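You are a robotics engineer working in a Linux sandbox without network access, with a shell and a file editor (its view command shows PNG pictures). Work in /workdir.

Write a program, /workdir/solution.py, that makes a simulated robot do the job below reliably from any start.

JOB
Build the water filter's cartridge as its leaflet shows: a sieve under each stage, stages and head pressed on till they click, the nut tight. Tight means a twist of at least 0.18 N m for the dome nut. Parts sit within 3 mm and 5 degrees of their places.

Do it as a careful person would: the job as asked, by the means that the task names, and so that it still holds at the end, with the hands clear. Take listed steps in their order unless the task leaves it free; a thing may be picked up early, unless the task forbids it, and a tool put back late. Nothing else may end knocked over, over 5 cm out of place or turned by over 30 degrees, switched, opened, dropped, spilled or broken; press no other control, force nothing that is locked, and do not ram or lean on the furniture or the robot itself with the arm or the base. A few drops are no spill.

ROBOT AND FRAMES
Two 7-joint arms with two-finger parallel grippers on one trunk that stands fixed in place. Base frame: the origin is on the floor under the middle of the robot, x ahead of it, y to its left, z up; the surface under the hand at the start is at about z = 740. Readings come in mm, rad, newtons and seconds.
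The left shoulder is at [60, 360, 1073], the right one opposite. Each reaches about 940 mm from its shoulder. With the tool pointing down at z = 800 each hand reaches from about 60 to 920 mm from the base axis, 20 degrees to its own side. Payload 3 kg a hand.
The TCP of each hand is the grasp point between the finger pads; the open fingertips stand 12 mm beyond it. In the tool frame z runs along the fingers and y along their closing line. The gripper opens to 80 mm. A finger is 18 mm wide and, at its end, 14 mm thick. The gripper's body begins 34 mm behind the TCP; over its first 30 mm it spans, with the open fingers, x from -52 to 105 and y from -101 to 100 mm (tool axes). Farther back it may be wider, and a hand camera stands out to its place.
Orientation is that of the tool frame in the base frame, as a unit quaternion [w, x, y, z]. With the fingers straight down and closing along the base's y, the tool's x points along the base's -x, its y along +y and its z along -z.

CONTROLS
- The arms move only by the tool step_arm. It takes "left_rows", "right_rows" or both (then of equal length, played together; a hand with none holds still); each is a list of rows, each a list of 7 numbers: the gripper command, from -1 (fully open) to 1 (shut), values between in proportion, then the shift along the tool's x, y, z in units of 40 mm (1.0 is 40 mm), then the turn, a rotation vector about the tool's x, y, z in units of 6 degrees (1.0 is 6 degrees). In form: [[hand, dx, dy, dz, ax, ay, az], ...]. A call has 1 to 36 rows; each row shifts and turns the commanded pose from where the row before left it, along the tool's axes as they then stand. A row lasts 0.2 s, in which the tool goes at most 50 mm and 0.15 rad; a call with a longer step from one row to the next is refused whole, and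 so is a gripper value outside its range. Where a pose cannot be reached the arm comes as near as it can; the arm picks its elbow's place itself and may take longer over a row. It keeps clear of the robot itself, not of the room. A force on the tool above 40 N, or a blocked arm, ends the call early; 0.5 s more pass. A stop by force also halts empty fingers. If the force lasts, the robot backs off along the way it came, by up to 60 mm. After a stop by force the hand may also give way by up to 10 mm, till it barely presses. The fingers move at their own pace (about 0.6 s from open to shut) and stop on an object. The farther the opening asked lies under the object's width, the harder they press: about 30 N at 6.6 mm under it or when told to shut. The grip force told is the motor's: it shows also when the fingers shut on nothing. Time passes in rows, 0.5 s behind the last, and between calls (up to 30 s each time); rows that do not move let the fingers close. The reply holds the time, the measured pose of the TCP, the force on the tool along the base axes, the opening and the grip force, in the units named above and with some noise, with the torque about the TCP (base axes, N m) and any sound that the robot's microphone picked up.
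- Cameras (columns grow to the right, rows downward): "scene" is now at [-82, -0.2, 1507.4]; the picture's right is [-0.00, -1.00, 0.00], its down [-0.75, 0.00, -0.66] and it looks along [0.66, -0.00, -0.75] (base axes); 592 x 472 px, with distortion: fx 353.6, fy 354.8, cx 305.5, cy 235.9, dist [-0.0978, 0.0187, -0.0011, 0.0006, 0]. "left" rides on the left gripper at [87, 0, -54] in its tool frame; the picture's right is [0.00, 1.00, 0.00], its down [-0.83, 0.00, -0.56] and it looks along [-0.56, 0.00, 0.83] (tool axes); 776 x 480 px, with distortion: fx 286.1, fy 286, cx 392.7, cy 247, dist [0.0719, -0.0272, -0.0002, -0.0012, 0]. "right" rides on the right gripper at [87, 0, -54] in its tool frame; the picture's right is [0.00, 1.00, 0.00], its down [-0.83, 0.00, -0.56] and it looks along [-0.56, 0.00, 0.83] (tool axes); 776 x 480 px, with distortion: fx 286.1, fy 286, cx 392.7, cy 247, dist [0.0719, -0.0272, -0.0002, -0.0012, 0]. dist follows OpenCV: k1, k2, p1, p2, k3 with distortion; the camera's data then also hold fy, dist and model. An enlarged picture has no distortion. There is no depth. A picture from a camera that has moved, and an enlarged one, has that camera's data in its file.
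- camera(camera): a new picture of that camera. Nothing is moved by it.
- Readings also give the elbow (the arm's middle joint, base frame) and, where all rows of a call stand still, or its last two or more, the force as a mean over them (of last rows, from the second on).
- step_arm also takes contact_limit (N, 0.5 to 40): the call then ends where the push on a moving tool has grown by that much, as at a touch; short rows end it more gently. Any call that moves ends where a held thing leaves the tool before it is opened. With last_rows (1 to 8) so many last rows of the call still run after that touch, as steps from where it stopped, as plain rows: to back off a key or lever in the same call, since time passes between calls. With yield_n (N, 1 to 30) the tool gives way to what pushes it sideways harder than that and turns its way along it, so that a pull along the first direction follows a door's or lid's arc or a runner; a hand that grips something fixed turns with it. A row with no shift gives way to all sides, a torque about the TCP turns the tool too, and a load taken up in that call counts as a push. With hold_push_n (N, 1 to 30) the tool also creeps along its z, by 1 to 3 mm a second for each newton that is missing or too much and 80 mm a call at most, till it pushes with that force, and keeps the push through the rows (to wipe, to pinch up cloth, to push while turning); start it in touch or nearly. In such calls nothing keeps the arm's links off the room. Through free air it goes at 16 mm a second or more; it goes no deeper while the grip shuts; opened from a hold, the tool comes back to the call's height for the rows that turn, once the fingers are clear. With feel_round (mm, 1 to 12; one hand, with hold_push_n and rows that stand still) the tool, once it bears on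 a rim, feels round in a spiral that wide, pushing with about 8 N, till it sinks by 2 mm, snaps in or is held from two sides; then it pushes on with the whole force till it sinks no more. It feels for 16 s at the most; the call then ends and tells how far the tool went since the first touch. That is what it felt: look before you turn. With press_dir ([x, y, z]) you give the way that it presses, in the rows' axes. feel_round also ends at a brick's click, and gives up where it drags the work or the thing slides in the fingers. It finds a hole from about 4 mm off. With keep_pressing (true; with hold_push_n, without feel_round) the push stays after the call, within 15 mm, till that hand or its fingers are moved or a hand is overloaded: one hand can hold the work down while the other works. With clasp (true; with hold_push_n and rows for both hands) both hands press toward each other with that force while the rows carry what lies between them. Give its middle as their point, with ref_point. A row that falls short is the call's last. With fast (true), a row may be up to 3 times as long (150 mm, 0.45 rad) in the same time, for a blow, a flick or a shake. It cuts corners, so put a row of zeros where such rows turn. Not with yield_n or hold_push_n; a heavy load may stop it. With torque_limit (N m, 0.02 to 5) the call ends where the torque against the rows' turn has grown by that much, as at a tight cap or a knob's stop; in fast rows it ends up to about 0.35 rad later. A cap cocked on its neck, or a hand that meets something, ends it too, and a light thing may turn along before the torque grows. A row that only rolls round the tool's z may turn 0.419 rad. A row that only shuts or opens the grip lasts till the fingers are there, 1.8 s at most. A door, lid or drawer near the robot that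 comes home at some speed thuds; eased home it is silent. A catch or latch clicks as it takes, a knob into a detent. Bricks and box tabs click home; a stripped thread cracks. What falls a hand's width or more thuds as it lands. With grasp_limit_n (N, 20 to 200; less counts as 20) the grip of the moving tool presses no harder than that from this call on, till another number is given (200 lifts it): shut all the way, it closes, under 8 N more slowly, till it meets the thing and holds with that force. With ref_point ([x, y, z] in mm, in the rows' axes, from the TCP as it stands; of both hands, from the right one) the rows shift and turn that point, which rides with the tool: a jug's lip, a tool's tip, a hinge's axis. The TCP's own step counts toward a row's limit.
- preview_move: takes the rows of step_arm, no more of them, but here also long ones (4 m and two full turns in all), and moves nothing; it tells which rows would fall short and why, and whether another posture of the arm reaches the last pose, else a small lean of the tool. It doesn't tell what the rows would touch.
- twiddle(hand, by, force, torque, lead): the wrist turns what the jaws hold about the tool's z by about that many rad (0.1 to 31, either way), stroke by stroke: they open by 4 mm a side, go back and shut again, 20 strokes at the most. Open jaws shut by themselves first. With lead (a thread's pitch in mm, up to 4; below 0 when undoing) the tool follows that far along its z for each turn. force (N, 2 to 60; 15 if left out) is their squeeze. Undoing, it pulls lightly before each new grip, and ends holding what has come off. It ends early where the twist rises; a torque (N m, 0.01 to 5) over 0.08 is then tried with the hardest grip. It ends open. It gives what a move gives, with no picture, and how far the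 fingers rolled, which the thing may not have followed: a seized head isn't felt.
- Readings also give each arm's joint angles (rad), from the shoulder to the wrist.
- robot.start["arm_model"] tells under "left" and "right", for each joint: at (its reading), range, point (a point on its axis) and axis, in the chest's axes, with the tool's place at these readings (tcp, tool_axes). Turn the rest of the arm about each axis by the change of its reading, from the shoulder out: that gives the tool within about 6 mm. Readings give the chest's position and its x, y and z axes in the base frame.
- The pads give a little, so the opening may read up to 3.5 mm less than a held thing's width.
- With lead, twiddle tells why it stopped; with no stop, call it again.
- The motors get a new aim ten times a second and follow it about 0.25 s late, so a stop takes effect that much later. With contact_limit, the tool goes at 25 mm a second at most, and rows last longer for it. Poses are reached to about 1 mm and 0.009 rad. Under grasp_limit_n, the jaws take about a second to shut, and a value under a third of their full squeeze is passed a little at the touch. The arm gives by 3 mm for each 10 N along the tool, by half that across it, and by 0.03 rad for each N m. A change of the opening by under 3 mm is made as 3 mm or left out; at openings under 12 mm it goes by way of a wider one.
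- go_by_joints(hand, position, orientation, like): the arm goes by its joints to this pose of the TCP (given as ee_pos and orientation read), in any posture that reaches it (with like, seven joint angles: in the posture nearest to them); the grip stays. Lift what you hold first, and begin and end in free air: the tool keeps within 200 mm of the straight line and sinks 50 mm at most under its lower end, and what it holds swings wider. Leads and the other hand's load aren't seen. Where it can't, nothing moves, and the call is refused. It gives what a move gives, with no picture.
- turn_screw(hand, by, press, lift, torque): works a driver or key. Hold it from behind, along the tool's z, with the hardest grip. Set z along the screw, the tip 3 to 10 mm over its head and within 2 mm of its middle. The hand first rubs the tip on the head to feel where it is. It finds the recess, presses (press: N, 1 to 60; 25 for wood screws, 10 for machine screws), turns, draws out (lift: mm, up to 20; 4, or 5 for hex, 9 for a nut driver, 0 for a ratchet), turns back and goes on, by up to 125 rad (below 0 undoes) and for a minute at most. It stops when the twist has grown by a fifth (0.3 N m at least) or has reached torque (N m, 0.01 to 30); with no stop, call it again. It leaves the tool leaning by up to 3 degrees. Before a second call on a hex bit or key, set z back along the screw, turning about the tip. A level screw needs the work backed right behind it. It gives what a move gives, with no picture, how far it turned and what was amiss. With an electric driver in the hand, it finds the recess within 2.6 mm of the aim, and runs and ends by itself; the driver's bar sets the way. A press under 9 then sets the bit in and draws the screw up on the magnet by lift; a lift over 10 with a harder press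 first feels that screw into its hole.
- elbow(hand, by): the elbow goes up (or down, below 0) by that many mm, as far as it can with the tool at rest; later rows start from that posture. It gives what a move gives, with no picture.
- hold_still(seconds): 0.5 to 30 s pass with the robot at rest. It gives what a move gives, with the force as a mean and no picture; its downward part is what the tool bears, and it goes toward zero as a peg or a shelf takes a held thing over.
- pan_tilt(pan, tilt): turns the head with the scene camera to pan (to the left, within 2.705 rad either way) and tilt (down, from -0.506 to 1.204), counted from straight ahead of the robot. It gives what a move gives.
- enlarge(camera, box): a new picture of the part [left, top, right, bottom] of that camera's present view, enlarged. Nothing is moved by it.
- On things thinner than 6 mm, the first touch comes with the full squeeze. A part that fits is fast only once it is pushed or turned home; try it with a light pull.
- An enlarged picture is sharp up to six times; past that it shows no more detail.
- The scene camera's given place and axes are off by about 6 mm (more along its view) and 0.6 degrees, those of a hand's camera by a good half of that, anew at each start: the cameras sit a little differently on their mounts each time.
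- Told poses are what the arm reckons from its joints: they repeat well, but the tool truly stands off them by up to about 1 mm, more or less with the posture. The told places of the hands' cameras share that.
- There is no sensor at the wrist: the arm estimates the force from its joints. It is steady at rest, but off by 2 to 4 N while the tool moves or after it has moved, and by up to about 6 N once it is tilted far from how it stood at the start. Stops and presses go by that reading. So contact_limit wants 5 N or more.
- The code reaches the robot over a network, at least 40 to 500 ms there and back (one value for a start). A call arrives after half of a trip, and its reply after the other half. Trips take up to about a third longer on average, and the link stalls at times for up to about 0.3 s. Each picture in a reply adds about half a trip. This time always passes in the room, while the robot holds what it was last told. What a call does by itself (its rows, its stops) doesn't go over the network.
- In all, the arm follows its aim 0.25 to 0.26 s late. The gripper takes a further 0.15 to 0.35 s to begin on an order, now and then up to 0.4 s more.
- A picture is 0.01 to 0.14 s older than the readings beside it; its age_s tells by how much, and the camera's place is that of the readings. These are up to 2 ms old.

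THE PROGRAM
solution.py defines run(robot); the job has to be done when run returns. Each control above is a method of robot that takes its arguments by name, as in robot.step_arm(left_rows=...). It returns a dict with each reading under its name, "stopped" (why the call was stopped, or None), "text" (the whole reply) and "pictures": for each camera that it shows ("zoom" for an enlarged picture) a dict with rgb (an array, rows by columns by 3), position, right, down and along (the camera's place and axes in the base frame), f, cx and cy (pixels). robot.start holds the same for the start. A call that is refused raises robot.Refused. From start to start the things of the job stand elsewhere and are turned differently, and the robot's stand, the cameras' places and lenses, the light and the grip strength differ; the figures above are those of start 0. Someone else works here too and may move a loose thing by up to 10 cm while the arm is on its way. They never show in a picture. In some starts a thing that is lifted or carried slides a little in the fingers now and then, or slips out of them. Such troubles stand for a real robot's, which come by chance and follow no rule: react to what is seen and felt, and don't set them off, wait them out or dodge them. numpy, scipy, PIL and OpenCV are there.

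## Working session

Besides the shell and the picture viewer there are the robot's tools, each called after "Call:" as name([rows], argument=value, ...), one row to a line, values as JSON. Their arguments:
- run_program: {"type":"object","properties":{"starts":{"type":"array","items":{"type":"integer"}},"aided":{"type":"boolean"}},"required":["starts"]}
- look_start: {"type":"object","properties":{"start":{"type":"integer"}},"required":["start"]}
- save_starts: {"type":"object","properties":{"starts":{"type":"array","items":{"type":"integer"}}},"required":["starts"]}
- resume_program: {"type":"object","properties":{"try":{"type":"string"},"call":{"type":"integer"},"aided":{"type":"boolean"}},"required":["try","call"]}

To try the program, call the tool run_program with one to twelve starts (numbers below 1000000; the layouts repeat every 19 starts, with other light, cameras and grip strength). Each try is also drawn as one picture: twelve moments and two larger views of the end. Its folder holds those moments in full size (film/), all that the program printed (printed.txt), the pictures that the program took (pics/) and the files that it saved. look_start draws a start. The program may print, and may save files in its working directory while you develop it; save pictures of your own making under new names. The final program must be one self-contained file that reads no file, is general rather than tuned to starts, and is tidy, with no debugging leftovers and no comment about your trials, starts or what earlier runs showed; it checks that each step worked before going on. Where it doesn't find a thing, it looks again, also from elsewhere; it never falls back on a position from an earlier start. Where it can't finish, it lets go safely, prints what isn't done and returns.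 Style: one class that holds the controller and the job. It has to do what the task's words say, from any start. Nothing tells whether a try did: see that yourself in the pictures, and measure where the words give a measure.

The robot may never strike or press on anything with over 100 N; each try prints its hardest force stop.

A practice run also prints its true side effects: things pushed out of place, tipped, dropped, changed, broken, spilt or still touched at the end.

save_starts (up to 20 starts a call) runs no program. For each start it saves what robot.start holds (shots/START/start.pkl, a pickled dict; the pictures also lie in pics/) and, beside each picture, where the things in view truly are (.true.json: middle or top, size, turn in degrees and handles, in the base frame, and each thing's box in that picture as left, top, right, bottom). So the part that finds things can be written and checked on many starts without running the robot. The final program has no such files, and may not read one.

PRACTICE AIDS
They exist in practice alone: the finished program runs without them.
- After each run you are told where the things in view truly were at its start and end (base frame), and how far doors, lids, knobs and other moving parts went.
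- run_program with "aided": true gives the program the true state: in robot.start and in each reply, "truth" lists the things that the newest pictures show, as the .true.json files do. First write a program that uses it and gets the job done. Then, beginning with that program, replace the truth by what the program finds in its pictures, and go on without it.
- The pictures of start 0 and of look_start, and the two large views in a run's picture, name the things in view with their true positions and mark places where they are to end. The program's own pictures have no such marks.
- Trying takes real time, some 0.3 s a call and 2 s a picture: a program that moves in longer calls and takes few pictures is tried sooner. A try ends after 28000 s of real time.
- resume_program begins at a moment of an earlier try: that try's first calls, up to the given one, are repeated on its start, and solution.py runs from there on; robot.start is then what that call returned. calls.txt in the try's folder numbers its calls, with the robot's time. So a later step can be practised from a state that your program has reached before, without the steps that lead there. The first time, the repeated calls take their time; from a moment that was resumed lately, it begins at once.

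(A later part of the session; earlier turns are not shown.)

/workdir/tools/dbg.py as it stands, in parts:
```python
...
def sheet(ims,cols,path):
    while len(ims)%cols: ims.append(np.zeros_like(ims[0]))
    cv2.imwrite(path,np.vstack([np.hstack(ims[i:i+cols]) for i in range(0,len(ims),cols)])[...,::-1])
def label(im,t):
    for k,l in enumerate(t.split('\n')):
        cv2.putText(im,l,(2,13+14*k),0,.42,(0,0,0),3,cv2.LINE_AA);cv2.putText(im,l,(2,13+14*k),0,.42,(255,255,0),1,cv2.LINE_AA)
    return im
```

```bash
cd /workdir && ls && cat src/a_shapes.py && cat src/b_fit.py
```

```text
pics
runs
shots
solution.py
src
start0
tools
view
"""Builds the water filter's cartridge on its stone cage, step by step as the leaflet shows.

Lengths are in mm. A pose is a 4 x 4 matrix in the base frame. A part's own frame has
its origin in the middle of its foot and z along its axis, toward its top.
"""
from functools import lru_cache
from types import SimpleNamespace as Record

import cv2
import numpy as np
from scipy.ndimage import gaussian_filter1d
from scipy.spatial.transform import Rotation

X, Y, Z = np.eye(3)
HANDS = ("left", "right")

# The stages from the bottom up (leaflet steps 3, 5, 7 and 9), with the colours of their fillings.
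STAGES = {"clay stage": "red", "sand stage": "yellow", "zeolite stage": "green", "carbon stage": "black"}


def spigot():
    return [(0, 10, "purple"), (20.5, 10, "purple"), (20.5, 0, "purple"), (23.5, 0, "purple"),
            (24.5, 1, "purple")]


def socket(floor, colour):
    return [(29, floor + 14.4, "purple"), (28.4, floor + 15, "purple"), (26.6, floor + 15, "purple"),
            (25.1, floor + 13.5, "purple"), (25.1, floor, colour), (0, floor, None)]


# Half sections of the parts: radius, height, and the colour of the face that begins there.
SECTIONS = {
    "cage": [(0, 0, None), (61.9, 0, None), (61.9, 44, "purple"), (29, 50, "purple")] + socket(50, "purple"),
    "sieve": [(0, 0, "white"), (23.9, 0, "white"), (23.9, 2, "white"), (6, 2, "white"), (6, 11.5, "white"),
              (5, 12.5, "white"), (0, 12.5, None)],
    "head": spigot() + [(24.5, 10, "purple"), (28.9, 10, "purple"), (28.9, 24, "purple"), (27.9, 25, "purple"),
                        (5, 25, "white"), (5, 81.8, "white"), (3.9, 83, "white"), (0, 83, None)],
    "seal": [(6.5, 0, "blue"), (20.9, 0, "blue"), (20.9, 4.6, "blue"), (20.5, 5, "blue"), (6.5, 5, "blue"),
             (5.5, 4, "blue"), (5.5, 1, "blue")],
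    "dome": [(8, 0, "white"), (28.2, 0, "white"), (29, .8, "white"), (29, 24, "white"), (27.4, 32, "white"),
             (23.2, 39.3, "white"), (16, 44, "white"), (6, 45, None), (6, 2, None)],
    "nut": [(5.3, 0, "white"), (9.9, 0, "white"), (9.9, 9.4, "white"), (9.3, 10, "white"), (5.3, 10, None)],
    **{name: [(0, 10, colour)] + spigot()[1:] + [(24.5, 10, colour), (29, 10, colour), (29, 30.5, "purple")]
       + socket(30.5, colour) for name, colour in STAGES.items()},
}
WING = np.array([(9.5, 2.7), (18.3, 4.8), (21.1, 11.5), (19.3, 20.7), (13, 20.7), (7.2, 10)])
WING_HALF = 2.25


# ---------------------------------------------------------------- poses

def unit(v):
    return v / np.maximum(np.linalg.norm(v, axis=-1, keepdims=True), 1e-9)


def turn(axis, degrees):
    return Rotation.from_rotvec(np.radians(degrees) * np.asarray(axis, float)).as_matrix()


def pose(point=(0, 0, 0), rotation=None):
    result = np.eye(4)
    result[:3, 3] = point
    if rotation is not None:
        result[:3, :3] = rotation
    return result


def place(frame, points):
    return np.asarray(points, float) @ frame[:3, :3].T + frame[:3, 3]


def local(frame, points):
    return (np.asarray(points, float) - frame[:3, 3]) @ frame[:3, :3]


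def nudged(frame, step):
    """The frame after a small shift and turn, both along its own axes."""
    return frame @ pose(step[:3], Rotation.from_rotvec(step[3:]).as_matrix())


def angle(a, b):
    return float(np.degrees(np.arccos(np.clip(unit(a) @ unit(b), -1, 1))))


def swing(a, b):
    """The shortest rotation that takes direction a to direction b."""
    axis = np.cross(a, b)
    return turn(unit(axis) if np.linalg.norm(axis) > 1e-6 else X, angle(a, b))


# ---------------------------------------------------------------- shapes

def distance_map(polygon):
    """Signed distance to a flat polygon, on a grid of 0.2 mm that begins at (0, -10)."""
    mask = np.zeros((550, 400), np.uint8)
    corners = np.array([(-5 if r == 0 else r, z + 10) for r, z in polygon]) * 5
    cv2.fillPoly(mask, [np.round(corners * 16).astype(np.int32)], 1, shift=4)
    return (cv2.distanceTransform(1 - mask, cv2.DIST_L2, 5) - cv2.distanceTransform(mask, cv2.DIST_L2, 5)) / 5


def look_up(grid, r, z):
    r_in, z_in = np.minimum(r, 79), np.clip(z, -10, 99)
    inside = grid[(z_in * 5 + 50.5).astype(int), (r_in * 5 + .5).astype(int)]
    return inside + np.hypot(r - r_in, z - z_in)


def ring(r, z, spacing):
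    """Points round a circle, and the outward direction at each."""
    count = max(int(2 * np.pi * r / spacing), 14)
    a = (np.arange(count) + .3) * 2 * np.pi / count
    out = np.stack([np.cos(a), np.sin(a), 0 * a], 1)
    return r * out + z * Z, out


def between(a, b, spacing):
    count = max(int(np.linalg.norm(b - a) / spacing + .5), 1)
    return a + np.outer((np.arange(count) + .5) / count, b - a)


@lru_cache(None)
def shape(kind):
    """A part's model: its creases (point, tangent, the normals on both sides, how well it
    shows), coloured points on its skin, its side faces, and its distance maps."""
    corners = np.array([c[:2] for c in SECTIONS[kind]], float)
    colours = [c[2] for c in SECTIONS[kind]]
    ends = np.roll(corners, -1, 0)
    normals = unit(ends - corners)[:, ::-1] * (1, -1)
    spacing = 1.5 if kind == "nut" else 2.5
    creases, skin, skin_colours = [], [], []

    def add_crease(points, tangent, before, after, shows):
        creases.append(np.hstack([points] + [np.broadcast_to(v, points.shape) for v in (tangent, before, after)]
                                 + [np.full((len(points), 1), shows)]))

    def add_skin(points, colour):
        skin.append(points)
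        skin_colours.extend([colour] * len(points))

    for i, (r, z) in enumerate(corners):
        if r > 0 and (colours[i] or colours[i - 1]):
            points, out = ring(r, z, spacing)
            before, after = (n[0] * out + n[1] * Z for n in (normals[i - 1], normals[i]))
            bend = angle(before[0], after[0])
            shows = 1 if colours[i] != colours[i - 1] else .5 if bend > 60 else .25 if bend > 40 else 0
            add_crease(points, np.cross(Z, out), before, after, shows)
        if r + ends[i, 0] > 0 and np.linalg.norm(ends[i] - corners[i]) > 1.6:
            for r_skin, z_skin in between(corners[i], ends[i], 2 * spacing):
                add_skin(ring(r_skin, z_skin, 2 * spacing)[0], colours[i])
    if kind == "nut":
        for side in (1, -1):
            outline = np.insert(WING, 1, 0, 1) * (side, 1, 1)
            rims = side * np.cross(unit(np.diff(outline, axis=0)), Y)
            for i, rim in enumerate(rims):
                a, b = outline[i:i + 2]
                for face in (Y, -Y):
                    add_crease(between(a, b, spacing) + WING_HALF * face, unit(b - a), rim, face, .5)
                    add_skin(between(a, b, 3) * .6 + outline.mean(0) * .4 + WING_HALF * face, "white")
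                add_skin(between(a, b, 3), "white")
                if i:
                    add_crease(between(a - WING_HALF * Y, a + WING_HALF * Y, spacing), Y, rims[i - 1], rim, .25)
    skin = np.vstack(skin)
    creases = np.vstack(creases)
    sides = [(a, b, n) for a, b, n, colour in zip(corners, ends, normals, colours) if colour and n[0] > .3]
    return Record(creases=creases, skin=skin, colours=np.array(skin_colours), sides=sides, spacing=spacing,
                  body=distance_map(corners), wing=distance_map(WING) if kind == "nut" else None,
                  height=creases[:, 2].max(), middle=np.ptp(creases[:, 2]) / 2 * Z,
                  radius=np.linalg.norm(creases[:, :2], axis=1).max())


def distance(kind, points):
    """Signed distance to a part (its name) or to a box (its two corners), in its own frame."""
    if not isinstance(kind, str):
        low, high = np.asarray(kind, float)
        gap = np.maximum(low - points, points - high)
        return np.linalg.norm(np.maximum(gap, 0), axis=-1) + np.minimum(gap.max(-1), 0)
    model, (x, y, z) = shape(kind), np.moveaxis(points, -1, 0)
    result = look_up(model.body, np.hypot(x, y), z)
    if model.wing is not None:
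        result = np.minimum(result, np.maximum(look_up(model.wing, abs(x), z), abs(y) - WING_HALF))
    return result


RAY = np.r_[.8:6:.8, 6:90:1.8]


def in_sight(kind, frame, points, eye, blockers):
    """Which of the part's points (own frame) the eye sees past the part itself and the blockers."""
    rays = points[:, None] + RAY[:, None] * unit(local(frame, eye) - points)[:, None]
    seen = distance(kind, rays).min(1) > -.45
    for solid, at in blockers:
        rays_there = place(np.linalg.inv(at) @ frame, rays[seen, 2::2])
        seen[seen] = distance(solid, rays_there).min(1, initial=9) > .3
    return seen


def outline(kind, frame, eye, blockers=(), thin=1):
    """The edges of a part that show from the eye: points, tangents (own frame) and weights."""
    model, e = shape(kind), local(frame, eye)
    points, tangents, before, after, shows = np.split(model.creases[::thin], (3, 6, 9, 12), 1)
    front = [np.sum(n * (e - points), 1) > 0 for n in (before, after)]
    weights = np.where(front[0] != front[1], 1, shows[:, 0] * front[0])
    points, tangents, weights = [points], [tangents], [weights]
    for a, b, (n_r, n_z) in model.sides:
        cosine = (n_r * a[0] + n_z * (a[1] - e[2])) / (n_r * np.hypot(*e[:2]) + 1e-9)
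        if abs(cosine) < 1 and np.linalg.norm(b - a) > 2:
            for bearing in np.arctan2(e[1], e[0]) + np.arccos(cosine) * np.array([1, -1]):
                plane = np.array([[np.cos(bearing), np.sin(bearing), 0], Z])
                line = between(a, b, model.spacing * thin) @ plane
                points.append(line)
                tangents.append(np.tile(unit(b - a) @ plane, (len(line), 1)))
                weights.append(np.ones(len(line)))
    points, tangents, weights = map(np.concatenate, (points, tangents, weights))
    keep = weights > 0
    keep[keep] = in_sight(kind, frame, points[keep], eye, blockers)
    return points[keep], tangents[keep], weights[keep]


# ---------------------------------------------------------------- fitting shapes to pictures

def pixels(view, points):
    x, y, depth = np.moveaxis(local(view.frame, points), -1, 0)
    depth = np.maximum(depth, 1)
    return np.stack([view.cx + view.f * x / depth, view.cy + view.f * y / depth], -1).astype(np.float32)


def sample(view, points, image=None):
    """The picture's values at a grid of points in space."""
    at = pixels(view, points)
    return cv2.remap(view.rgb if image is None else image, at[..., 0], at[..., 1], cv2.INTER_LINEAR,
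                     borderMode=cv2.BORDER_REPLICATE)


def in_picture(view, points, margin=3):
    at = pixels(view, points)
    return np.all((at > margin) & (at < np.array(view.rgb.shape[1::-1]) - margin), -1)


def match_edges(view, kind, frame, reach):
    """Seeks each edge of the part across its line, about reach mm far. Gives the edge points, the
    directions sought in, the offsets found, the edges' weights and how good each find is (0 to 1)."""
    eye = view.frame[:3, 3]
    points, tangents, weights = outline(kind, frame, eye, view.blockers)
    points, tangents = place(frame, points), tangents @ frame[:3, :3].T
    keep = in_picture(view, points) & (weights >= (.5 if reach > 1.2 else 0))
    points, tangents, weights = points[keep], tangents[keep], weights[keep]
    across = unit(np.cross(points - eye, tangents))
    if not len(points):
        return points, across, weights, weights, weights
    pixel = np.linalg.norm(frame[:3, 3] - eye) / view.f
    step = max(reach / 10, .06)
    offsets = np.arange(-30, 31) * step
    strip = points[:, None] + offsets[:, None] * across[:, None]
    along = shape(kind).spacing * np.array([-.4, -.2, 0, .2, .4])
    profile = np.mean([sample(view, strip + a * tangents[:, None]) for a in along], 0)
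    blur = max(1.2 * step, .7 * pixel)
    slope = np.linalg.norm(gaussian_filter1d(profile, blur / step, axis=1, order=1), axis=2)
    slope *= np.hypot(blur, pixel) / step * 2.5
    peaks = np.pad((slope[:, 1:-1] >= slope[:, :-2]) & (slope[:, 1:-1] > slope[:, 2:]), ((0, 0), (1, 1)))
    merit = peaks * slope ** 2 / (slope ** 2 + .5 ** 2) * np.exp(-.5 * (offsets / reach) ** 2)
    rows, best = np.arange(len(points)), np.clip(merit.argmax(1), 1, len(offsets) - 2)
    low, mid, high = (slope[rows, best + k] for k in (-1, 0, 1))
    found = offsets[best] + step * np.clip(.5 * (high - low) / np.maximum(2 * mid - low - high, 1e-6), -.5, .5)
    return points, across, found, weights, merit.max(1)


def solve_step(jacobian, found, weights, reach, damping):
    """A damped least-squares step that lets stray edges count little."""
    step = np.zeros(jacobian.shape[1])
    for scale in (2 * reach, reach, .5 * reach, .35 * reach):
        w = weights / (1 + ((found - jacobian @ step) / scale) ** 2)
        step = np.linalg.solve(jacobian.T @ (jacobian * w[:, None]) + np.diag(damping), jacobian.T @ (w * found))
    return step


COARSE = (3, 2.5, 2, 1.5, 1.1)
FINE = (1.1, .8, .6, .4, .3, .3)


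def fit(views, kind, frame, reaches=COARSE + FINE, upright=False):
    """Refines a part's pose on one or more pictures. Gives the pose and the share of edges found."""
    middle = pose(shape(kind).middle)
    damping = np.r_[.03, .03, .03, [1e9 if upright else 30] * 2, 30 if kind == "nut" else 1e9]
    for reach in reaches:
        points, across, found, weights, merit = map(
            np.concatenate, zip(*[match_edges(view, kind, frame, reach) for view in views]))
        points, across = local(frame @ middle, points), across @ frame[:3, :3]
        step = solve_step(np.hstack([across, np.cross(points, across)]), found, weights * merit, reach, damping)
        frame = nudged(frame @ middle, step) @ np.linalg.inv(middle)
    return frame, float(weights @ merit / (weights.sum() + 5))


def fit_mount(views, cage):
    """From pictures of the cage out of several directions: the error of the camera's told pose, the
    cage's pose, and the share of edges found."""
    error = np.eye(4)
    for reach in (5, 4, 3, 3) + COARSE + FINE:
        rows = []
        for view in views:
            view.frame = view.told @ error
            points, across, found, weights, merit = match_edges(view, "cage", cage, reach)
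            at, normal = local(view.frame, points), across @ view.frame[:3, :3]
            rows.append((np.hstack([across, -normal, -np.cross(at, normal)]), found, weights, merit))
        jacobian, found, weights, merit = map(np.concatenate, zip(*rows))
        step = solve_step(jacobian, found, weights * merit, reach, [.01, .01, 1e6] + [.3] * 3 + [2e4] * 3)
        cage, error = pose(cage[:3, 3] + step[:3]), nudged(error, step[3:])
    return error, cage, float(weights @ merit / (weights.sum() + 5))


def as_view(picture, error, blockers=()):
    """A picture without distortion, with its camera's pose put right by the mount's error. The
    values are square roots of the brightness, so that edges in shadow count like those in light."""
    axes = np.stack([picture[k] for k in ("right", "down", "along")], 1)
    told = pose(picture["position"], Rotation.from_matrix(axes).as_matrix())
    rgb, f, cx, cy = (picture[k] for k in ("rgb", "f", "cx", "cy"))
    if "dist" in picture:
        lens = np.array([[f, 0, cx], [0, picture["fy"], cy], [0, 0, 1]])
        rgb = cv2.undistort(rgb, lens, np.array(picture["dist"], float), None,
                            np.array([[f, 0, cx], [0, f, cy], [0, 0, 1]]))
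    return Record(rgb=np.sqrt(rgb.astype(np.float32) + 8), told=told, frame=told @ error, f=f, cx=cx, cy=cy,
                  blockers=list(blockers))
```

```bash
cd /workdir && cat tools/dbg.py tools/base.py tools/xp.py tools/x2.py tools/x3.py; ls runs
```

```text
def overlay(view,kind,frame,n=380,col=(0,255,0)):
    im=np.clip(view.rgb**2-8,0,255).astype(np.uint8).copy();h,w=im.shape[:2]
    if frame is not None:
        P,T,W=outline(kind,frame,view.frame[:3,3],view.blockers)
        for (u,v),ww in zip(pixels(view,place(frame,P)),W):
            if abs(u)<5000 and abs(v)<5000: cv2.circle(im,(int(u*16),int(v*16)),int(20*ww**.5*480/n*.8),col,-1,cv2.LINE_AA,4)
    m=min(h,w)
    return cv2.resize(im[(h-m)//2:(h+m)//2,(w-m)//2:(w+m)//2],(n,n),interpolation=cv2.INTER_AREA)[::-1,::-1].copy()
def sheet(ims,cols,path):
    while len(ims)%cols: ims.append(np.zeros_like(ims[0]))
    cv2.imwrite(path,np.vstack([np.hstack(ims[i:i+cols]) for i in range(0,len(ims),cols)])[...,::-1])
def label(im,t):
    for k,l in enumerate(t.split('\n')):
        cv2.putText(im,l,(2,13+14*k),0,.42,(0,0,0),3,cv2.LINE_AA);cv2.putText(im,l,(2,13+14*k),0,.42,(255,255,0),1,cv2.LINE_AA)
    return im
import numpy as np, cv2, pickle
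from scipy.spatial.transform import Rotation as Rot
DOWN=np.diag([-1.,1.,-1.])
def Rz(a): return Rot.from_euler('z',a,degrees=True).as_matrix()
def Ry(a): return Rot.from_euler('y',a,degrees=True).as_matrix()
def Rx(a): return Rot.from_euler('x',a,degrees=True).as_matrix()
class B:
    def __init__(s,robot):
        s.r=robot; s.last=robot.start; s.g={h:s.gv(robot.start[h+'_grip_width']) for h in('left','right')}
    def gv(s,w): return float(np.clip(1-w/40,-1,1))
    def call(s,name,**k):
        r=getattr(s.r,name)(**k)
        if 'left_ee_pos' in r: s.last=r
        return r
    def pose(s,h):
        q=s.last[h+'_orientation']
        return np.array(s.last[h+'_ee_pos'],float),Rot.from_quat([q[1],q[2],q[3],q[0]]).as_matrix()
    def rows(s,h,p1,R1=None,step=40,astep=.12,g=None):
        p0,R0=s.pose(h)
        if R1 is None: R1=R0
        if g is not None: s.g[h]=s.gv(g)
        rv=Rot.from_matrix(R0.T@R1).as_rotvec(); d=np.array(p1,float)-p0
        n=max(1,int(np.ceil(max(np.linalg.norm(d)/step,np.linalg.norm(rv)/astep))))
        out=[];R=R0
        for i in range(n):
            out.append([s.g[h]]+list(R.T@d/n/40)+list(np.degrees(rv/n)/6))
            R=R@Rot.from_rotvec(rv/n).as_matrix()
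        return [[float(v) for v in r] for r in out]
    def move(s,h,p1,R1=None,step=40,g=None,**k):
        rows=s.rows(h,p1,R1,step,g=g)
        for i in range(0,len(rows),36):
            r=s.call('step_arm',**{h+'_rows':rows[i:i+36]},**k)
            if r['stopped']: break
        p,R=s.pose(h)
        print('move',h,np.round(p1,1),'->',p,'ang',None if R1 is None else round(np.degrees(Rot.from_matrix(R.T@R1).magnitude()),2),'F',r[h+'_ft_force'],'w',r[h+'_grip_width'],r['stopped'],'t',r['time'])
        return r
    def grip(s,h,w,**k):
        s.g[h]=s.gv(w)
        r=s.call('step_arm',**{h+'_rows':[[s.g[h],0,0,0,0,0,0]]},**k)
        print('grip',h,w,r[h+'_grip_width'],r[h+'_grasp_force'],r['stopped'])
        return r
def proj(pic,P):
    P=np.atleast_2d(np.array(P,float))-pic['position']
    x=P@np.array(pic['right']);y=P@np.array(pic['down']);z=P@np.array(pic['along'])
    x=x/z;y=y/z
    if 'dist' in pic:
        k1,k2,p1,p2,k3=pic['dist'];r2=x*x+y*y;f=1+k1*r2+k2*r2*r2+k3*r2**3
        x,y=x*f+2*p1*x*y+p2*(r2+2*x*x),y*f+p1*(r2+2*y*y)+2*p2*x*y
    return np.stack([pic['cx']+pic['f']*x,pic['cy']+pic.get('fy',pic['f'])*y],1)
def _zoom(s,h,P,rad):
    """enlarge around world point P with radius rad (mm)"""
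    p,R=s.pose(h); st=s.r.start['pictures'][h]
    if not hasattr(s,'mount'): s.mount={}
    if h not in s.mount:
        q=s.r.start[h+'_orientation'];R0=Rot.from_quat([q[1],q[2],q[3],q[0]]).as_matrix()
        s.mount[h]=(np.array([87,0,-54.]),[R0.T@st[k] for k in('right','down','along')])
    t,(a,b_,c)=s.mount[h]
    pic=dict(st,position=p+R@t,right=R@a,down=R@b_,along=R@c)
    u,v=proj(pic,P)[0]; hh=max(40,rad*pic['f']/((np.array(P)-pic['position'])@pic['along'])); ww=hh*776/480
    box=[int(max(0,u-ww)),int(max(0,v-hh)),int(min(776,u+ww)),int(min(480,v+hh))]
    r=s.call('enlarge',camera=h,box=box)
    return r['pictures']['zoom']
B.zoom=_zoom
def _view(s,h,P,R,d):
    """put P on the optical axis at distance d"""
    return s.move(h,np.array(P,float)-R@(np.array([87,0,-54.])+d*np.array([-.5625,0,.8268])),R)
B.view=_view
def things(r):
    T={}
    for t in r['truth']: T.setdefault(t['name'],[]).append(t)
    return T
import io,contextlib,sys
LOG=open('log.txt','w')
def log(*a): print(*a,file=LOG,flush=True)
class P(B):
    def __init__(s,robot):
        super().__init__(robot); s.err={h:np.eye(4) for h in HANDS}; s.ims=[]
    def mv(s,*a,**k):
        with contextlib.redirect_stdout(LOG): return s.move(*a,**k)
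    def gr(s,*a,**k):
        with contextlib.redirect_stdout(LOG): return s.grip(*a,**k)
    def T(s,h): p,R=s.pose(h); return pose(p,R)
    def calib(s,h,c,sgn):
        V=[]
        for yaw,tilt,d in [(0,0,200),(-70,15,230),(70,15,230),(0,28,280)]:
            with contextlib.redirect_stdout(LOG): s.view(h,c+[0,0,55],Rz(yaw)@Ry(tilt)@DOWN,d)
            V.append(as_view(s.zoom(h,c+[0,0,55],70),np.eye(4)))
        s.err[h],s.cage,q=fit_mount(V,pose(c)); log('calib',h,s.err[h][:3,3],s.cage[:3,3],q)
        s.mv(h,[400,sgn*450,1000],DOWN)
    def see(s,h,kind,F,tag=''):
        v=as_view(s.zoom(h,place(F,shape(kind).middle),max(shape(kind).radius+12,shape(kind).height*.6)),s.err[h])
        rng=np.random.default_rng(0)
        best=max([fit([v],kind,F,FINE)]+[fit([v],kind,F@pose(rng.normal(0,1,3))) for _ in range(6)],key=lambda x:x[1])
        F=best[0]; log('see',kind,tag,F[:3,3].round(2),'tilt',round(angle(F[:3,2],Z),2),'q',round(best[1],2),'in tool',local(s.T(h),F[:3,3]).round(2))
        s.ims.append(label(overlay(v,kind,F,280),f'{kind} {tag} {best[1]:.2f}'))
        return F
    def pick(s,h,kind,p,gz,yaw=0,pyaw=0,w=80):
        R=Rz(yaw)@DOWN; F=pose(p,Rz(pyaw))
        s.mv(h,[p[0],p[1],s.pose(h)[0][2]],R,g=w); s.mv(h,p+[0,0,gz+55],R)
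        F=s.see(h,kind,F,'lying'); g=F[:3,3]+[0,0,gz]; g[2]=p[2]+gz
        s.mv(h,g+[0,0,20],R); s.mv(h,g,R,step=10); s.gr(h,0)
        H=np.linalg.inv(s.T(h))@F
        s.mv(h,g+[0,0,70],R); F=s.see(h,kind,s.T(h)@H,'lifted'); return np.linalg.inv(s.T(h))@F
    def over(s,h,kind,H,z):
        top=max(z+110,930); p=s.pose(h)[0]; c=s.cage[:3,3]
        s.mv(h,[p[0],p[1],top]); s.mv(h,[c[0],c[1],top],DOWN)
        s.mv(h,np.array([c[0],c[1],z+3])-DOWN@H[:3,3],DOWN)
        F=s.see(h,kind,s.T(h)@H,'over'); H=np.linalg.inv(s.T(h))@F
        R=swing(F[:3,2],Z)@s.T(h)[:3,:3] if kind in('head',) else DOWN
        s.mv(h,np.array([c[0],c[1],z+2])-R@H[:3,3],R)
        return H
    def down(s,h,H,d,n=1,**k):
        for i in range(n):
            r=s.call('step_arm',**{h+'_rows':[[s.g[h],0,0,d/40/max(1,int(d/2)),0,0,0]]*max(1,int(d/2))+[[s.g[h],0,0,0,0,0,0]]*3},**k)
            log('  down',(s.T(h)@H)[:3,3].round(2),r[h+'_ft_force'],r[h+'_moment'],r[h+'_grip_width'],r['stopped'],[l for l in r['text'].split('\n') if not l.startswith(('left_','right_','chest','head p','time','left j','right j'))])
            if r['stopped'] or r[h+'_ft_force'][2]>30: break
    def leave(s,h,kind,H,w):
        F=s.T(h)@H; s.gr(h,w); s.mv(h,s.pose(h)[0]+[0,0,50]); return s.see(h,kind,F,'placed')

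class C(P):
    """tracks the commanded pose"""
    def __init__(s,robot):
        super().__init__(robot); s.cmd={h:s.T(h) for h in HANDS}
    def call(s,name,**k):
        r=super().call(name,**k)
        if name=='step_arm':
            for h in HANDS:
                for row in k.get(h+'_rows',[]): s.cmd[h]=nudged(s.cmd[h],np.r_[np.array(row[1:4])*40,np.radians(row[4:])*6])
        if r['stopped'] or name=='twiddle': s.cmd={h:s.T(h) for h in HANDS}
        return r
    def rows(s,h,p1,R1=None,step=40,astep=.12,g=None):
        real=s.pose; s.pose=lambda h:(s.cmd[h][:3,3],s.cmd[h][:3,:3])
        try: return super().rows(h,p1,R1,step,astep,g)
        finally: s.pose=real
def brief(r): return [l for l in r['text'].split('\n') if not l.startswith(('left','chest','head p','right_el','right_or'))]
def run(robot):
    b=C(robot); b.err={h:np.array(ERR[h]) for h in HANDS}; h='right'
    b.r.start['pictures']={h:robot.camera(camera=h)['pictures'][h] for h in HANDS}
    try:
      F=b.see(h,'head',pose([635.6,-38.4,947])); c=F[:3,3]; b.cage=pose([c[0],c[1],752])
      b.mv(h,c+[0,0,55],DOWN); b.gr(h,0); H=np.linalg.inv(b.T(h))@F
      b.down(h,H,17); b.mv(h,b.pose(h)[0]); F=b.leave(h,'head',H,30); tip=F[2,3]+83; c=F[:3,3]
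      b.mv(h,[480,-300,1090]); R=Rz(90)@DOWN; p=np.array([545,-170,760.])
      b.mv(h,p+[0,0,330],R,g=60); b.mv(h,p+[0,0,60],R); S=b.see(h,'seal',pose(p)); b.mv(h,S[:3,3]+[0,0,5],R,step=15); b.gr(h,39)
      H=np.linalg.inv(b.T(h))@pose(S[:3,3]); log('H',H[:3,3]); b.see(h,'seal',S,'shut')
      b.mv(h,p+[0,0,330]);b.mv(h,[c[0],c[1],1090],DOWN); b.mv(h,np.array([c[0],c[1],tip+2])-DOWN@H[:3,3],DOWN); b.see(h,'seal',b.T(h)@H,'over')
      b.down(h,H,8);b.gr(h,0);b.down(h,H,15,2); b.see(h,'seal',b.T(h)@H,'low')
      b.gr(h,60);b.mv(h,[c[0],c[1],tip+30]); R=Ry(-50)@DOWN; K=np.array([7,0,10.])
      b.mv(h,np.array([c[0],c[1],tip+10])-R@K,R,g=18); b.mv(h,np.array([c[0],c[1],tip-25])-R@K,R,step=10)
      for d in [3]*12:
          r=b.mv(h,b.cmd[h][:3,3]-[0,0,d],step=3); log('push',place(b.T(h),K).round(1),r['right_ft_force'],r.get('heard'))
          if r['stopped'] or r['right_ft_force'][2]>17: break
      b.mv(h,b.cmd[h][:3,3]+[0,0,25]); b.see(h,'seal',pose(F[:3,3]+[0,0,25]),'placed')
      b.mv(h,b.pose(h)[0]+[0,0,70])
      b.mv(h,[560,-300,1090],g=80)
      R=Rz(90)@Ry(-20)@DOWN; p=np.array([760,-131,752.])
      b.mv(h,[700,-280,950],R); b.mv(h,p+[0,0,22]-60*R[:,2],R); D=b.see(h,'dome',pose(p)); b.mv(h,D[:3,3]+[0,0,21],R,step=15); b.gr(h,0); H=np.linalg.inv(b.T(h))@D
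      b.mv(h,[740,-200,900]);b.mv(h,[720,-200,1100]); R=Ry(-20)@DOWN
      b.mv(h,np.array([c[0],c[1],tip+10])-R@H[:3,3],R)
      b.mv(h,np.array([c[0],c[1],tip+2])-R@H[:3,3],R)
      for d in (9,40,3,3,3,3):
          r=b.mv(h,b.cmd[h][:3,3]-[0,0,d],step=3,contact_limit=8); log((b.T(h)@H)[:3,3].round(1))
          if r['stopped']: break
      b.leave(h,'dome',H,80)
      b.mv(h,[480,-300,1090])
      y=121
      H=b.pick(h,'nut',np.array([491,-306,752.]),12.5,w=40,yaw=y-180,pyaw=y)
      RL=Rz(-65)@Ry(-88)@DOWN; P0=c+[0,0,17]
      b.mv('left',P0-90*RL[:,2],RL,g=80); b.mv('left',P0,RL,step=15); b.gr('left',0); log([l for l in b.last['text'].split('\n') if l.startswith('left')])
      H=b.over(h,'nut',H,tip); R0=Rz(90)@DOWN; b.mv(h,np.array([c[0],c[1],tip+2])-R0@H[:3,3],R0)
      b.down(h,H,1,5)
      log('NUT ON',b.last['time'])
      def nut():
          F=b.T(h)@H; v=as_view(b.zoom(h,F[:3,3]+[0,0,10],30),b.err[h])
          F,q=max([fit([v],'nut',pose([c[0],c[1],F[2,3]+dz],F[:3,:3])) for dz in(-3,-1.5,0,1.5,3)],key=lambda x:x[1])
          e=v.frame[:3,3]; m=F[:3,3]; k=np.linalg.norm(c[:2]-e[:2])/np.linalg.norm(m[:2]-e[:2]); z=e[2]+(m[2]-e[2])*k
          log('   nut',m.round(1),round(z,2),round(q,2),round(angle(F[:3,2],Z),1)); b.ims.append(overlay(v,'nut',F,280)); return z
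      for k in range(16):
          for j in range(2):
              r=b.call('step_arm',right_rows=[[1,0,0,.75/8/40,0,0,180/8/6]]*4,torque_limit=.4,ref_point=[float(H[0,3]),0,0])
              b.cmd[h]=b.T(h) if k==0 else b.cmd[h]
              log('turn',k,b.T(h)[:3,3].round(1),r['right_ft_force'],r['right_moment'],r['left_moment'],r['right_grip_width'],r['stopped'],r.get('heard'))
              if r['stopped']: break
          if r['stopped']: break
          b.gr(h,52); z=nut(); H[:3,3]=[0,0,13]; b.mv(h,[c[0],c[1],z+13]); b.call('step_arm',right_rows=[[b.g[h],0,0,0,0,0,-180/8/6]]*8); b.gr(h,0)
      log('TIGHT',b.last['time'])
      for k in range(14):
          r=b.call('step_arm',right_rows=[[1,0,0,0,0,0,1.]]+[[1,0,0,0,0,0,0]]*3)
          log('more',k,round(np.degrees(np.arctan2(*b.T(h)[1::-1,1])),1),r['right_ft_force'],r['right_moment'],r['left_moment'],r['right_grip_width'],r['stopped'],r.get('heard'))
      b.gr(h,52); nut()
    finally:
      sheet(b.ims,6,'sheet.png')
def run(robot):
    b=C(robot); D={'joints':[],'model':robot.start['arm_model'],'start':{k:v for k,v in robot.start.items() if k not in('pictures',)}}
    call=b.call
    def rec(name,**k):
        r=call(name,**k)
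        if name=='step_arm': D['joints'].append((k,{h:(b.T(h),r[h+'_joint angles']) for h in HANDS},r['stopped']))
        return r
    b.call=rec
    def pack(p): return dict(p,rgb=cv2.imencode('.jpg',p['rgb'],[1,96])[1])
    truth={(t['name'],tuple(t['centre'])):t for t in robot.start['truth']}
    for h,s in zip(HANDS,(1,-1)):
        b.mv(h,[660,s*250-30,1150],Ry(20)@DOWN)
    for h in HANDS:
        r=b.call('enlarge',camera=h,box=[0,0,776,480]); D[h]=pack(r['pictures']['zoom']); D[h+'_tool']=b.T(h)
        truth.update({(t['name'],tuple(t['centre'])):t for t in r['truth']})
        D[h+'_full']=pack(b.call('camera',camera=h)['pictures'][h])
    D['truth']=list(truth.values()); D['parts']=[]
    for t in D['truth']:
        if 'leaflet' in t['name'] or 'board' in t['name']: continue
        h='left' if t['centre'][1]>-30 else 'right'
        D['parts'].append((t,h,pack(b.zoom(h,np.array(t['centre'])+[4,-3,0],70))))
    c=np.array([t['centre'] for t in D['truth'] if 'cage' in t['name']][0]); c[2]=752
    b.mv('left',[380,480,1080],DOWN)
    for h,s in (('right',-1),('left',1)):
        D['cal'+h]=[]
        for yaw,tilt,d in [(0,0,230),(s*70,15,260),(-s*70,15,260)]:
            with contextlib.redirect_stdout(LOG): b.view(h,c+[0,0,50],Rz(yaw)@Ry(tilt)@DOWN,d)
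            D['cal'+h].append(pack(b.zoom(h,c+[0,0,50],72)))
        b.mv(h,[380,s*480,1080],DOWN)
    r=b.call('camera',camera='scene'); D['scene']=pack(r['pictures']['scene']); D['end']={k:v for k,v in b.last.items() if k!='pictures'}
    u,v=proj(r['pictures']['scene'],c+[100,0,60])[0]
    D['scenezoom']=pack(b.call('enlarge',camera='scene',box=[int(u-170),int(max(v-110,0)),int(u+170),int(v+140)])['pictures']['zoom'])
    pickle.dump(D,open('data.pkl','wb'))
002_start6
003_start6
004_start6
005_start6
006_start6
007_start6
008_start6
009_start6
010_start6
011_start19
011_start21
011_start22
011_start23
011_start24
011_start29
011_start30
011_start32
011_start33
011_start36
011_start37
```

```bash
cd /workdir && cat > /tmp/v1.py <<'EOF'
import pickle,cv2,numpy as np,glob
exec(open('tools/dbg.py').read())
ims=[]
for s in (19,21,22,23,24,29,30,32,33,36,37):
    D=pickle.load(open(f'runs/011_start{s}/data.pkl','rb'))
    im=cv2.imdecode(D['scenezoom']['rgb'],1)
    ims.append(label(cv2.resize(im,(592,440)),str(s)))
sheet(ims[:9],3,'view/a.png')
D=pickle.load(open(f'runs/011_start32/data.pkl','rb'))
sheet([cv2.imdecode(D[k]['rgb'],1) for k in('left','right','left_full','right_full')],2,'view/b.png')
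print({k:v for k,v in D['left'].items() if k!='rgb'}); print(D['model'])
print(D['start'].keys())
for t in D['truth']: print(t)
EOF
python3 /tmp/v1.py
```

```text
{'position': array([ 596.8,  220. , 1230.9]), 'right': array([-1.0e-04,  1.0e+00, -2.5e-03]), 'down': array([9.699e-01, 6.000e-04, 2.433e-01]), 'along': array([ 0.2433, -0.0024, -0.9699]), 'f': 288.0, 'cx': 391.3, 'cy': 248.0, 'age_s': 0.023}
{'left': {'at': [0.11397, -0.11606, 0.0761, 2.38028, 0.01187, 0.8772, 0.18256], 'range': [[-2.86234, 2.86234], [-1.72788, 1.72788], [-2.86234, 2.86234], [0.10472, 3.03687], [-2.86234, 2.86234], [-0.57596, 3.12414], [-3.64774, 2.07694]], 'point': [[60.0, 360.0, 0.0], [60.0, 360.0, 0.0], [23.6, 364.2, 313.9], [104.1, 348.6, 323.4], [446.2, 284.6, 141.3], [446.2, 284.6, 141.3], [532.7, 268.6, 34.3]], 'axis': [[0.0, 0.0, -1.0], [0.1138, 0.9935, 0.0], [0.1151, -0.0132, -0.9933], [0.1885, 0.982, 0.0088], [-0.7562, 0.1394, 0.6394], [0.1811, 0.9835, -0.0003], [0.0, 0.0003, 1.0]], 'slides': [False, False, False, False, False, False, False], 'tcp': [532.7, 268.6, -65.7], 'tool_axes': [[-1.0, -0.0006, 0.0], [-0.0006, 1.0, -0.0003], [0.0, -0.0003, -1.0]]}, 'right': {'at': [0.37961, -0.08447, 0.08709, 2.19458, 0.00873, 1.03114, 0.46234], 'range': [[-2.86234, 2.86234], [-1.72788, 1.72788], [-2.86234, 2.86234], [0.10472, 3.03687], [-2.86234, 2.86234], [-0.57596, 3.12414], [-3.64774, 2.07694]], 'point': [[60.0, -360.0, 0.0], [60.0, -360.0, 0.0], [35.2, -369.9, 314.9], [108.7, -332.9, 321.8], [441.2, -166.5, 195.3], [441.2, -166.5, 195.3], [519.9, -127.2, 88.3]], 'axis': [[0.0, 0.0, 1.0], [-0.3706, 0.9288, 0.0], [-0.0783, -0.0313, 0.9964], [-0.4497, 0.8931, -0.0073], [0.7679, 0.3824, -0.5138], [-0.4457, 0.8952, 0.0001], [0.0, 0.0001, -1.0]], 'slides': [False, False, False, False, False, False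, False], 'tcp': [519.9, -127.2, -11.7], 'tool_axes': [[-1.0, 0.0003, 0.0], [0.0003, 1.0, 0.0001], [0.0, 0.0001, -1.0]]}}
dict_keys(['stopped', 'text', 'time', 'left_ee_pos', 'left_orientation', 'left_ft_force', 'left_moment', 'left_grip_width', 'left_grasp_force', 'left_joint angles', 'left_elbow', 'right_ee_pos', 'right_orientation', 'right_ft_force', 'right_moment', 'right_grip_width', 'right_grasp_force', 'right_joint angles', 'right_elbow', 'chest position', 'chest axes', 'head pan, tilt', 'truth', 'arm_model'])
{'name': 'sieve disc', 'centre': [694.0, 134.0, 758.0], 'size': [48.0, 48.0, 13.0], 'yaw': -96.0, 'tilt': 0, 'foot_top_z': [752.0, 765.0]}
{'name': 'sieve disc', 'centre': [697.0, 220.0, 758.0], 'size': [48.0, 48.0, 13.0], 'yaw': -96.0, 'tilt': 0, 'foot_top_z': [752.0, 765.0]}
{'name': 'sieve disc', 'centre': [628.0, 167.0, 758.0], 'size': [48.0, 48.0, 13.0], 'yaw': -16.0, 'tilt': 0, 'foot_top_z': [752.0, 765.0]}
{'name': 'sieve disc', 'centre': [571.0, 313.0, 757.0], 'size': [48.0, 48.0, 13.0], 'yaw': 106.0, 'tilt': 29, 'foot_top_z': [736.0, 778.0]}
{'name': 'rubber seal', 'centre': [588.0, -116.0, 762.0], 'size': [42.0, 42.0, 5.0], 'yaw': -96.0, 'tilt': 0, 'foot_top_z': [760.0, 765.0]}
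{'name': 'ceramic dome', 'centre': [807.0, -126.0, 774.0], 'size': [58.0, 55.0, 45.0], 'yaw': -92.0, 'tilt': 0, 'foot_top_z': [752.0, 797.0]}
{'name': 'clay bead stage', 'centre': [699.0, -357.0, 769.0], 'size': [58.0, 58.0, 46.0], 'yaw': 60.0, 'tilt': 17, 'foot_top_z': [736.0, 802.0]}
{'name': 'sand stage', 'centre': [668.0, 401.0, 768.0], 'size': [58.0, 58.0, 46.0], 'yaw': -177.0, 'tilt': 90, 'foot_top_z': [734.0, 803.0]}
{'name': 'zeolite stage', 'centre': [806.0, -2.0, 775.0], 'size': [58.0, 58.0, 46.0], 'yaw': 170.0, 'tilt': 0, 'foot_top_z': [752.0, 798.0]}
{'name': 'carbon stage', 'centre': [779.0, 339.0, 775.0], 'size': [58.0, 58.0, 46.0], 'yaw': -83.0, 'tilt': 0, 'foot_top_z': [752.0, 798.0]}
{'name': 'cartridge head', 'centre': [469.0, -116.0, 760.0], 'size': [58.0, 58.0, 83.0], 'yaw': -175.0, 'tilt': 113, 'foot_top_z': [712.0, 808.0]}
{'name': 'dome nut', 'centre': [620.0, -276.0, 762.0], 'size': [42.0, 20.0, 21.0], 'yaw': -75.0, 'tilt': 0, 'foot_top_z': [752.0, 773.0]}
{'name': 'mineral stone cage', 'centre': [686.0, 10.0, 784.0], 'size': [124.0, 124.0, 65.0], 'yaw': -96.0, 'tilt': 0, 'foot_top_z': [752.0, 817.0]}
{'name': 'filter parts board', 'centre': [686.0, 10.0, 750.0], 'size': [680.0, 280.0, 20.0], 'yaw': -96.0, 'tilt': 0, 'foot_top_z': [740.0, 760.0]}
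{'name': 'filter cartridge leaflet', 'centre': [936.0, -241.0, 873.0], 'size': [420.0, 193.0, 265.0], 'yaw': -96.0, 'tilt': 0, 'foot_top_z': [740.0, 1005.0]}
```

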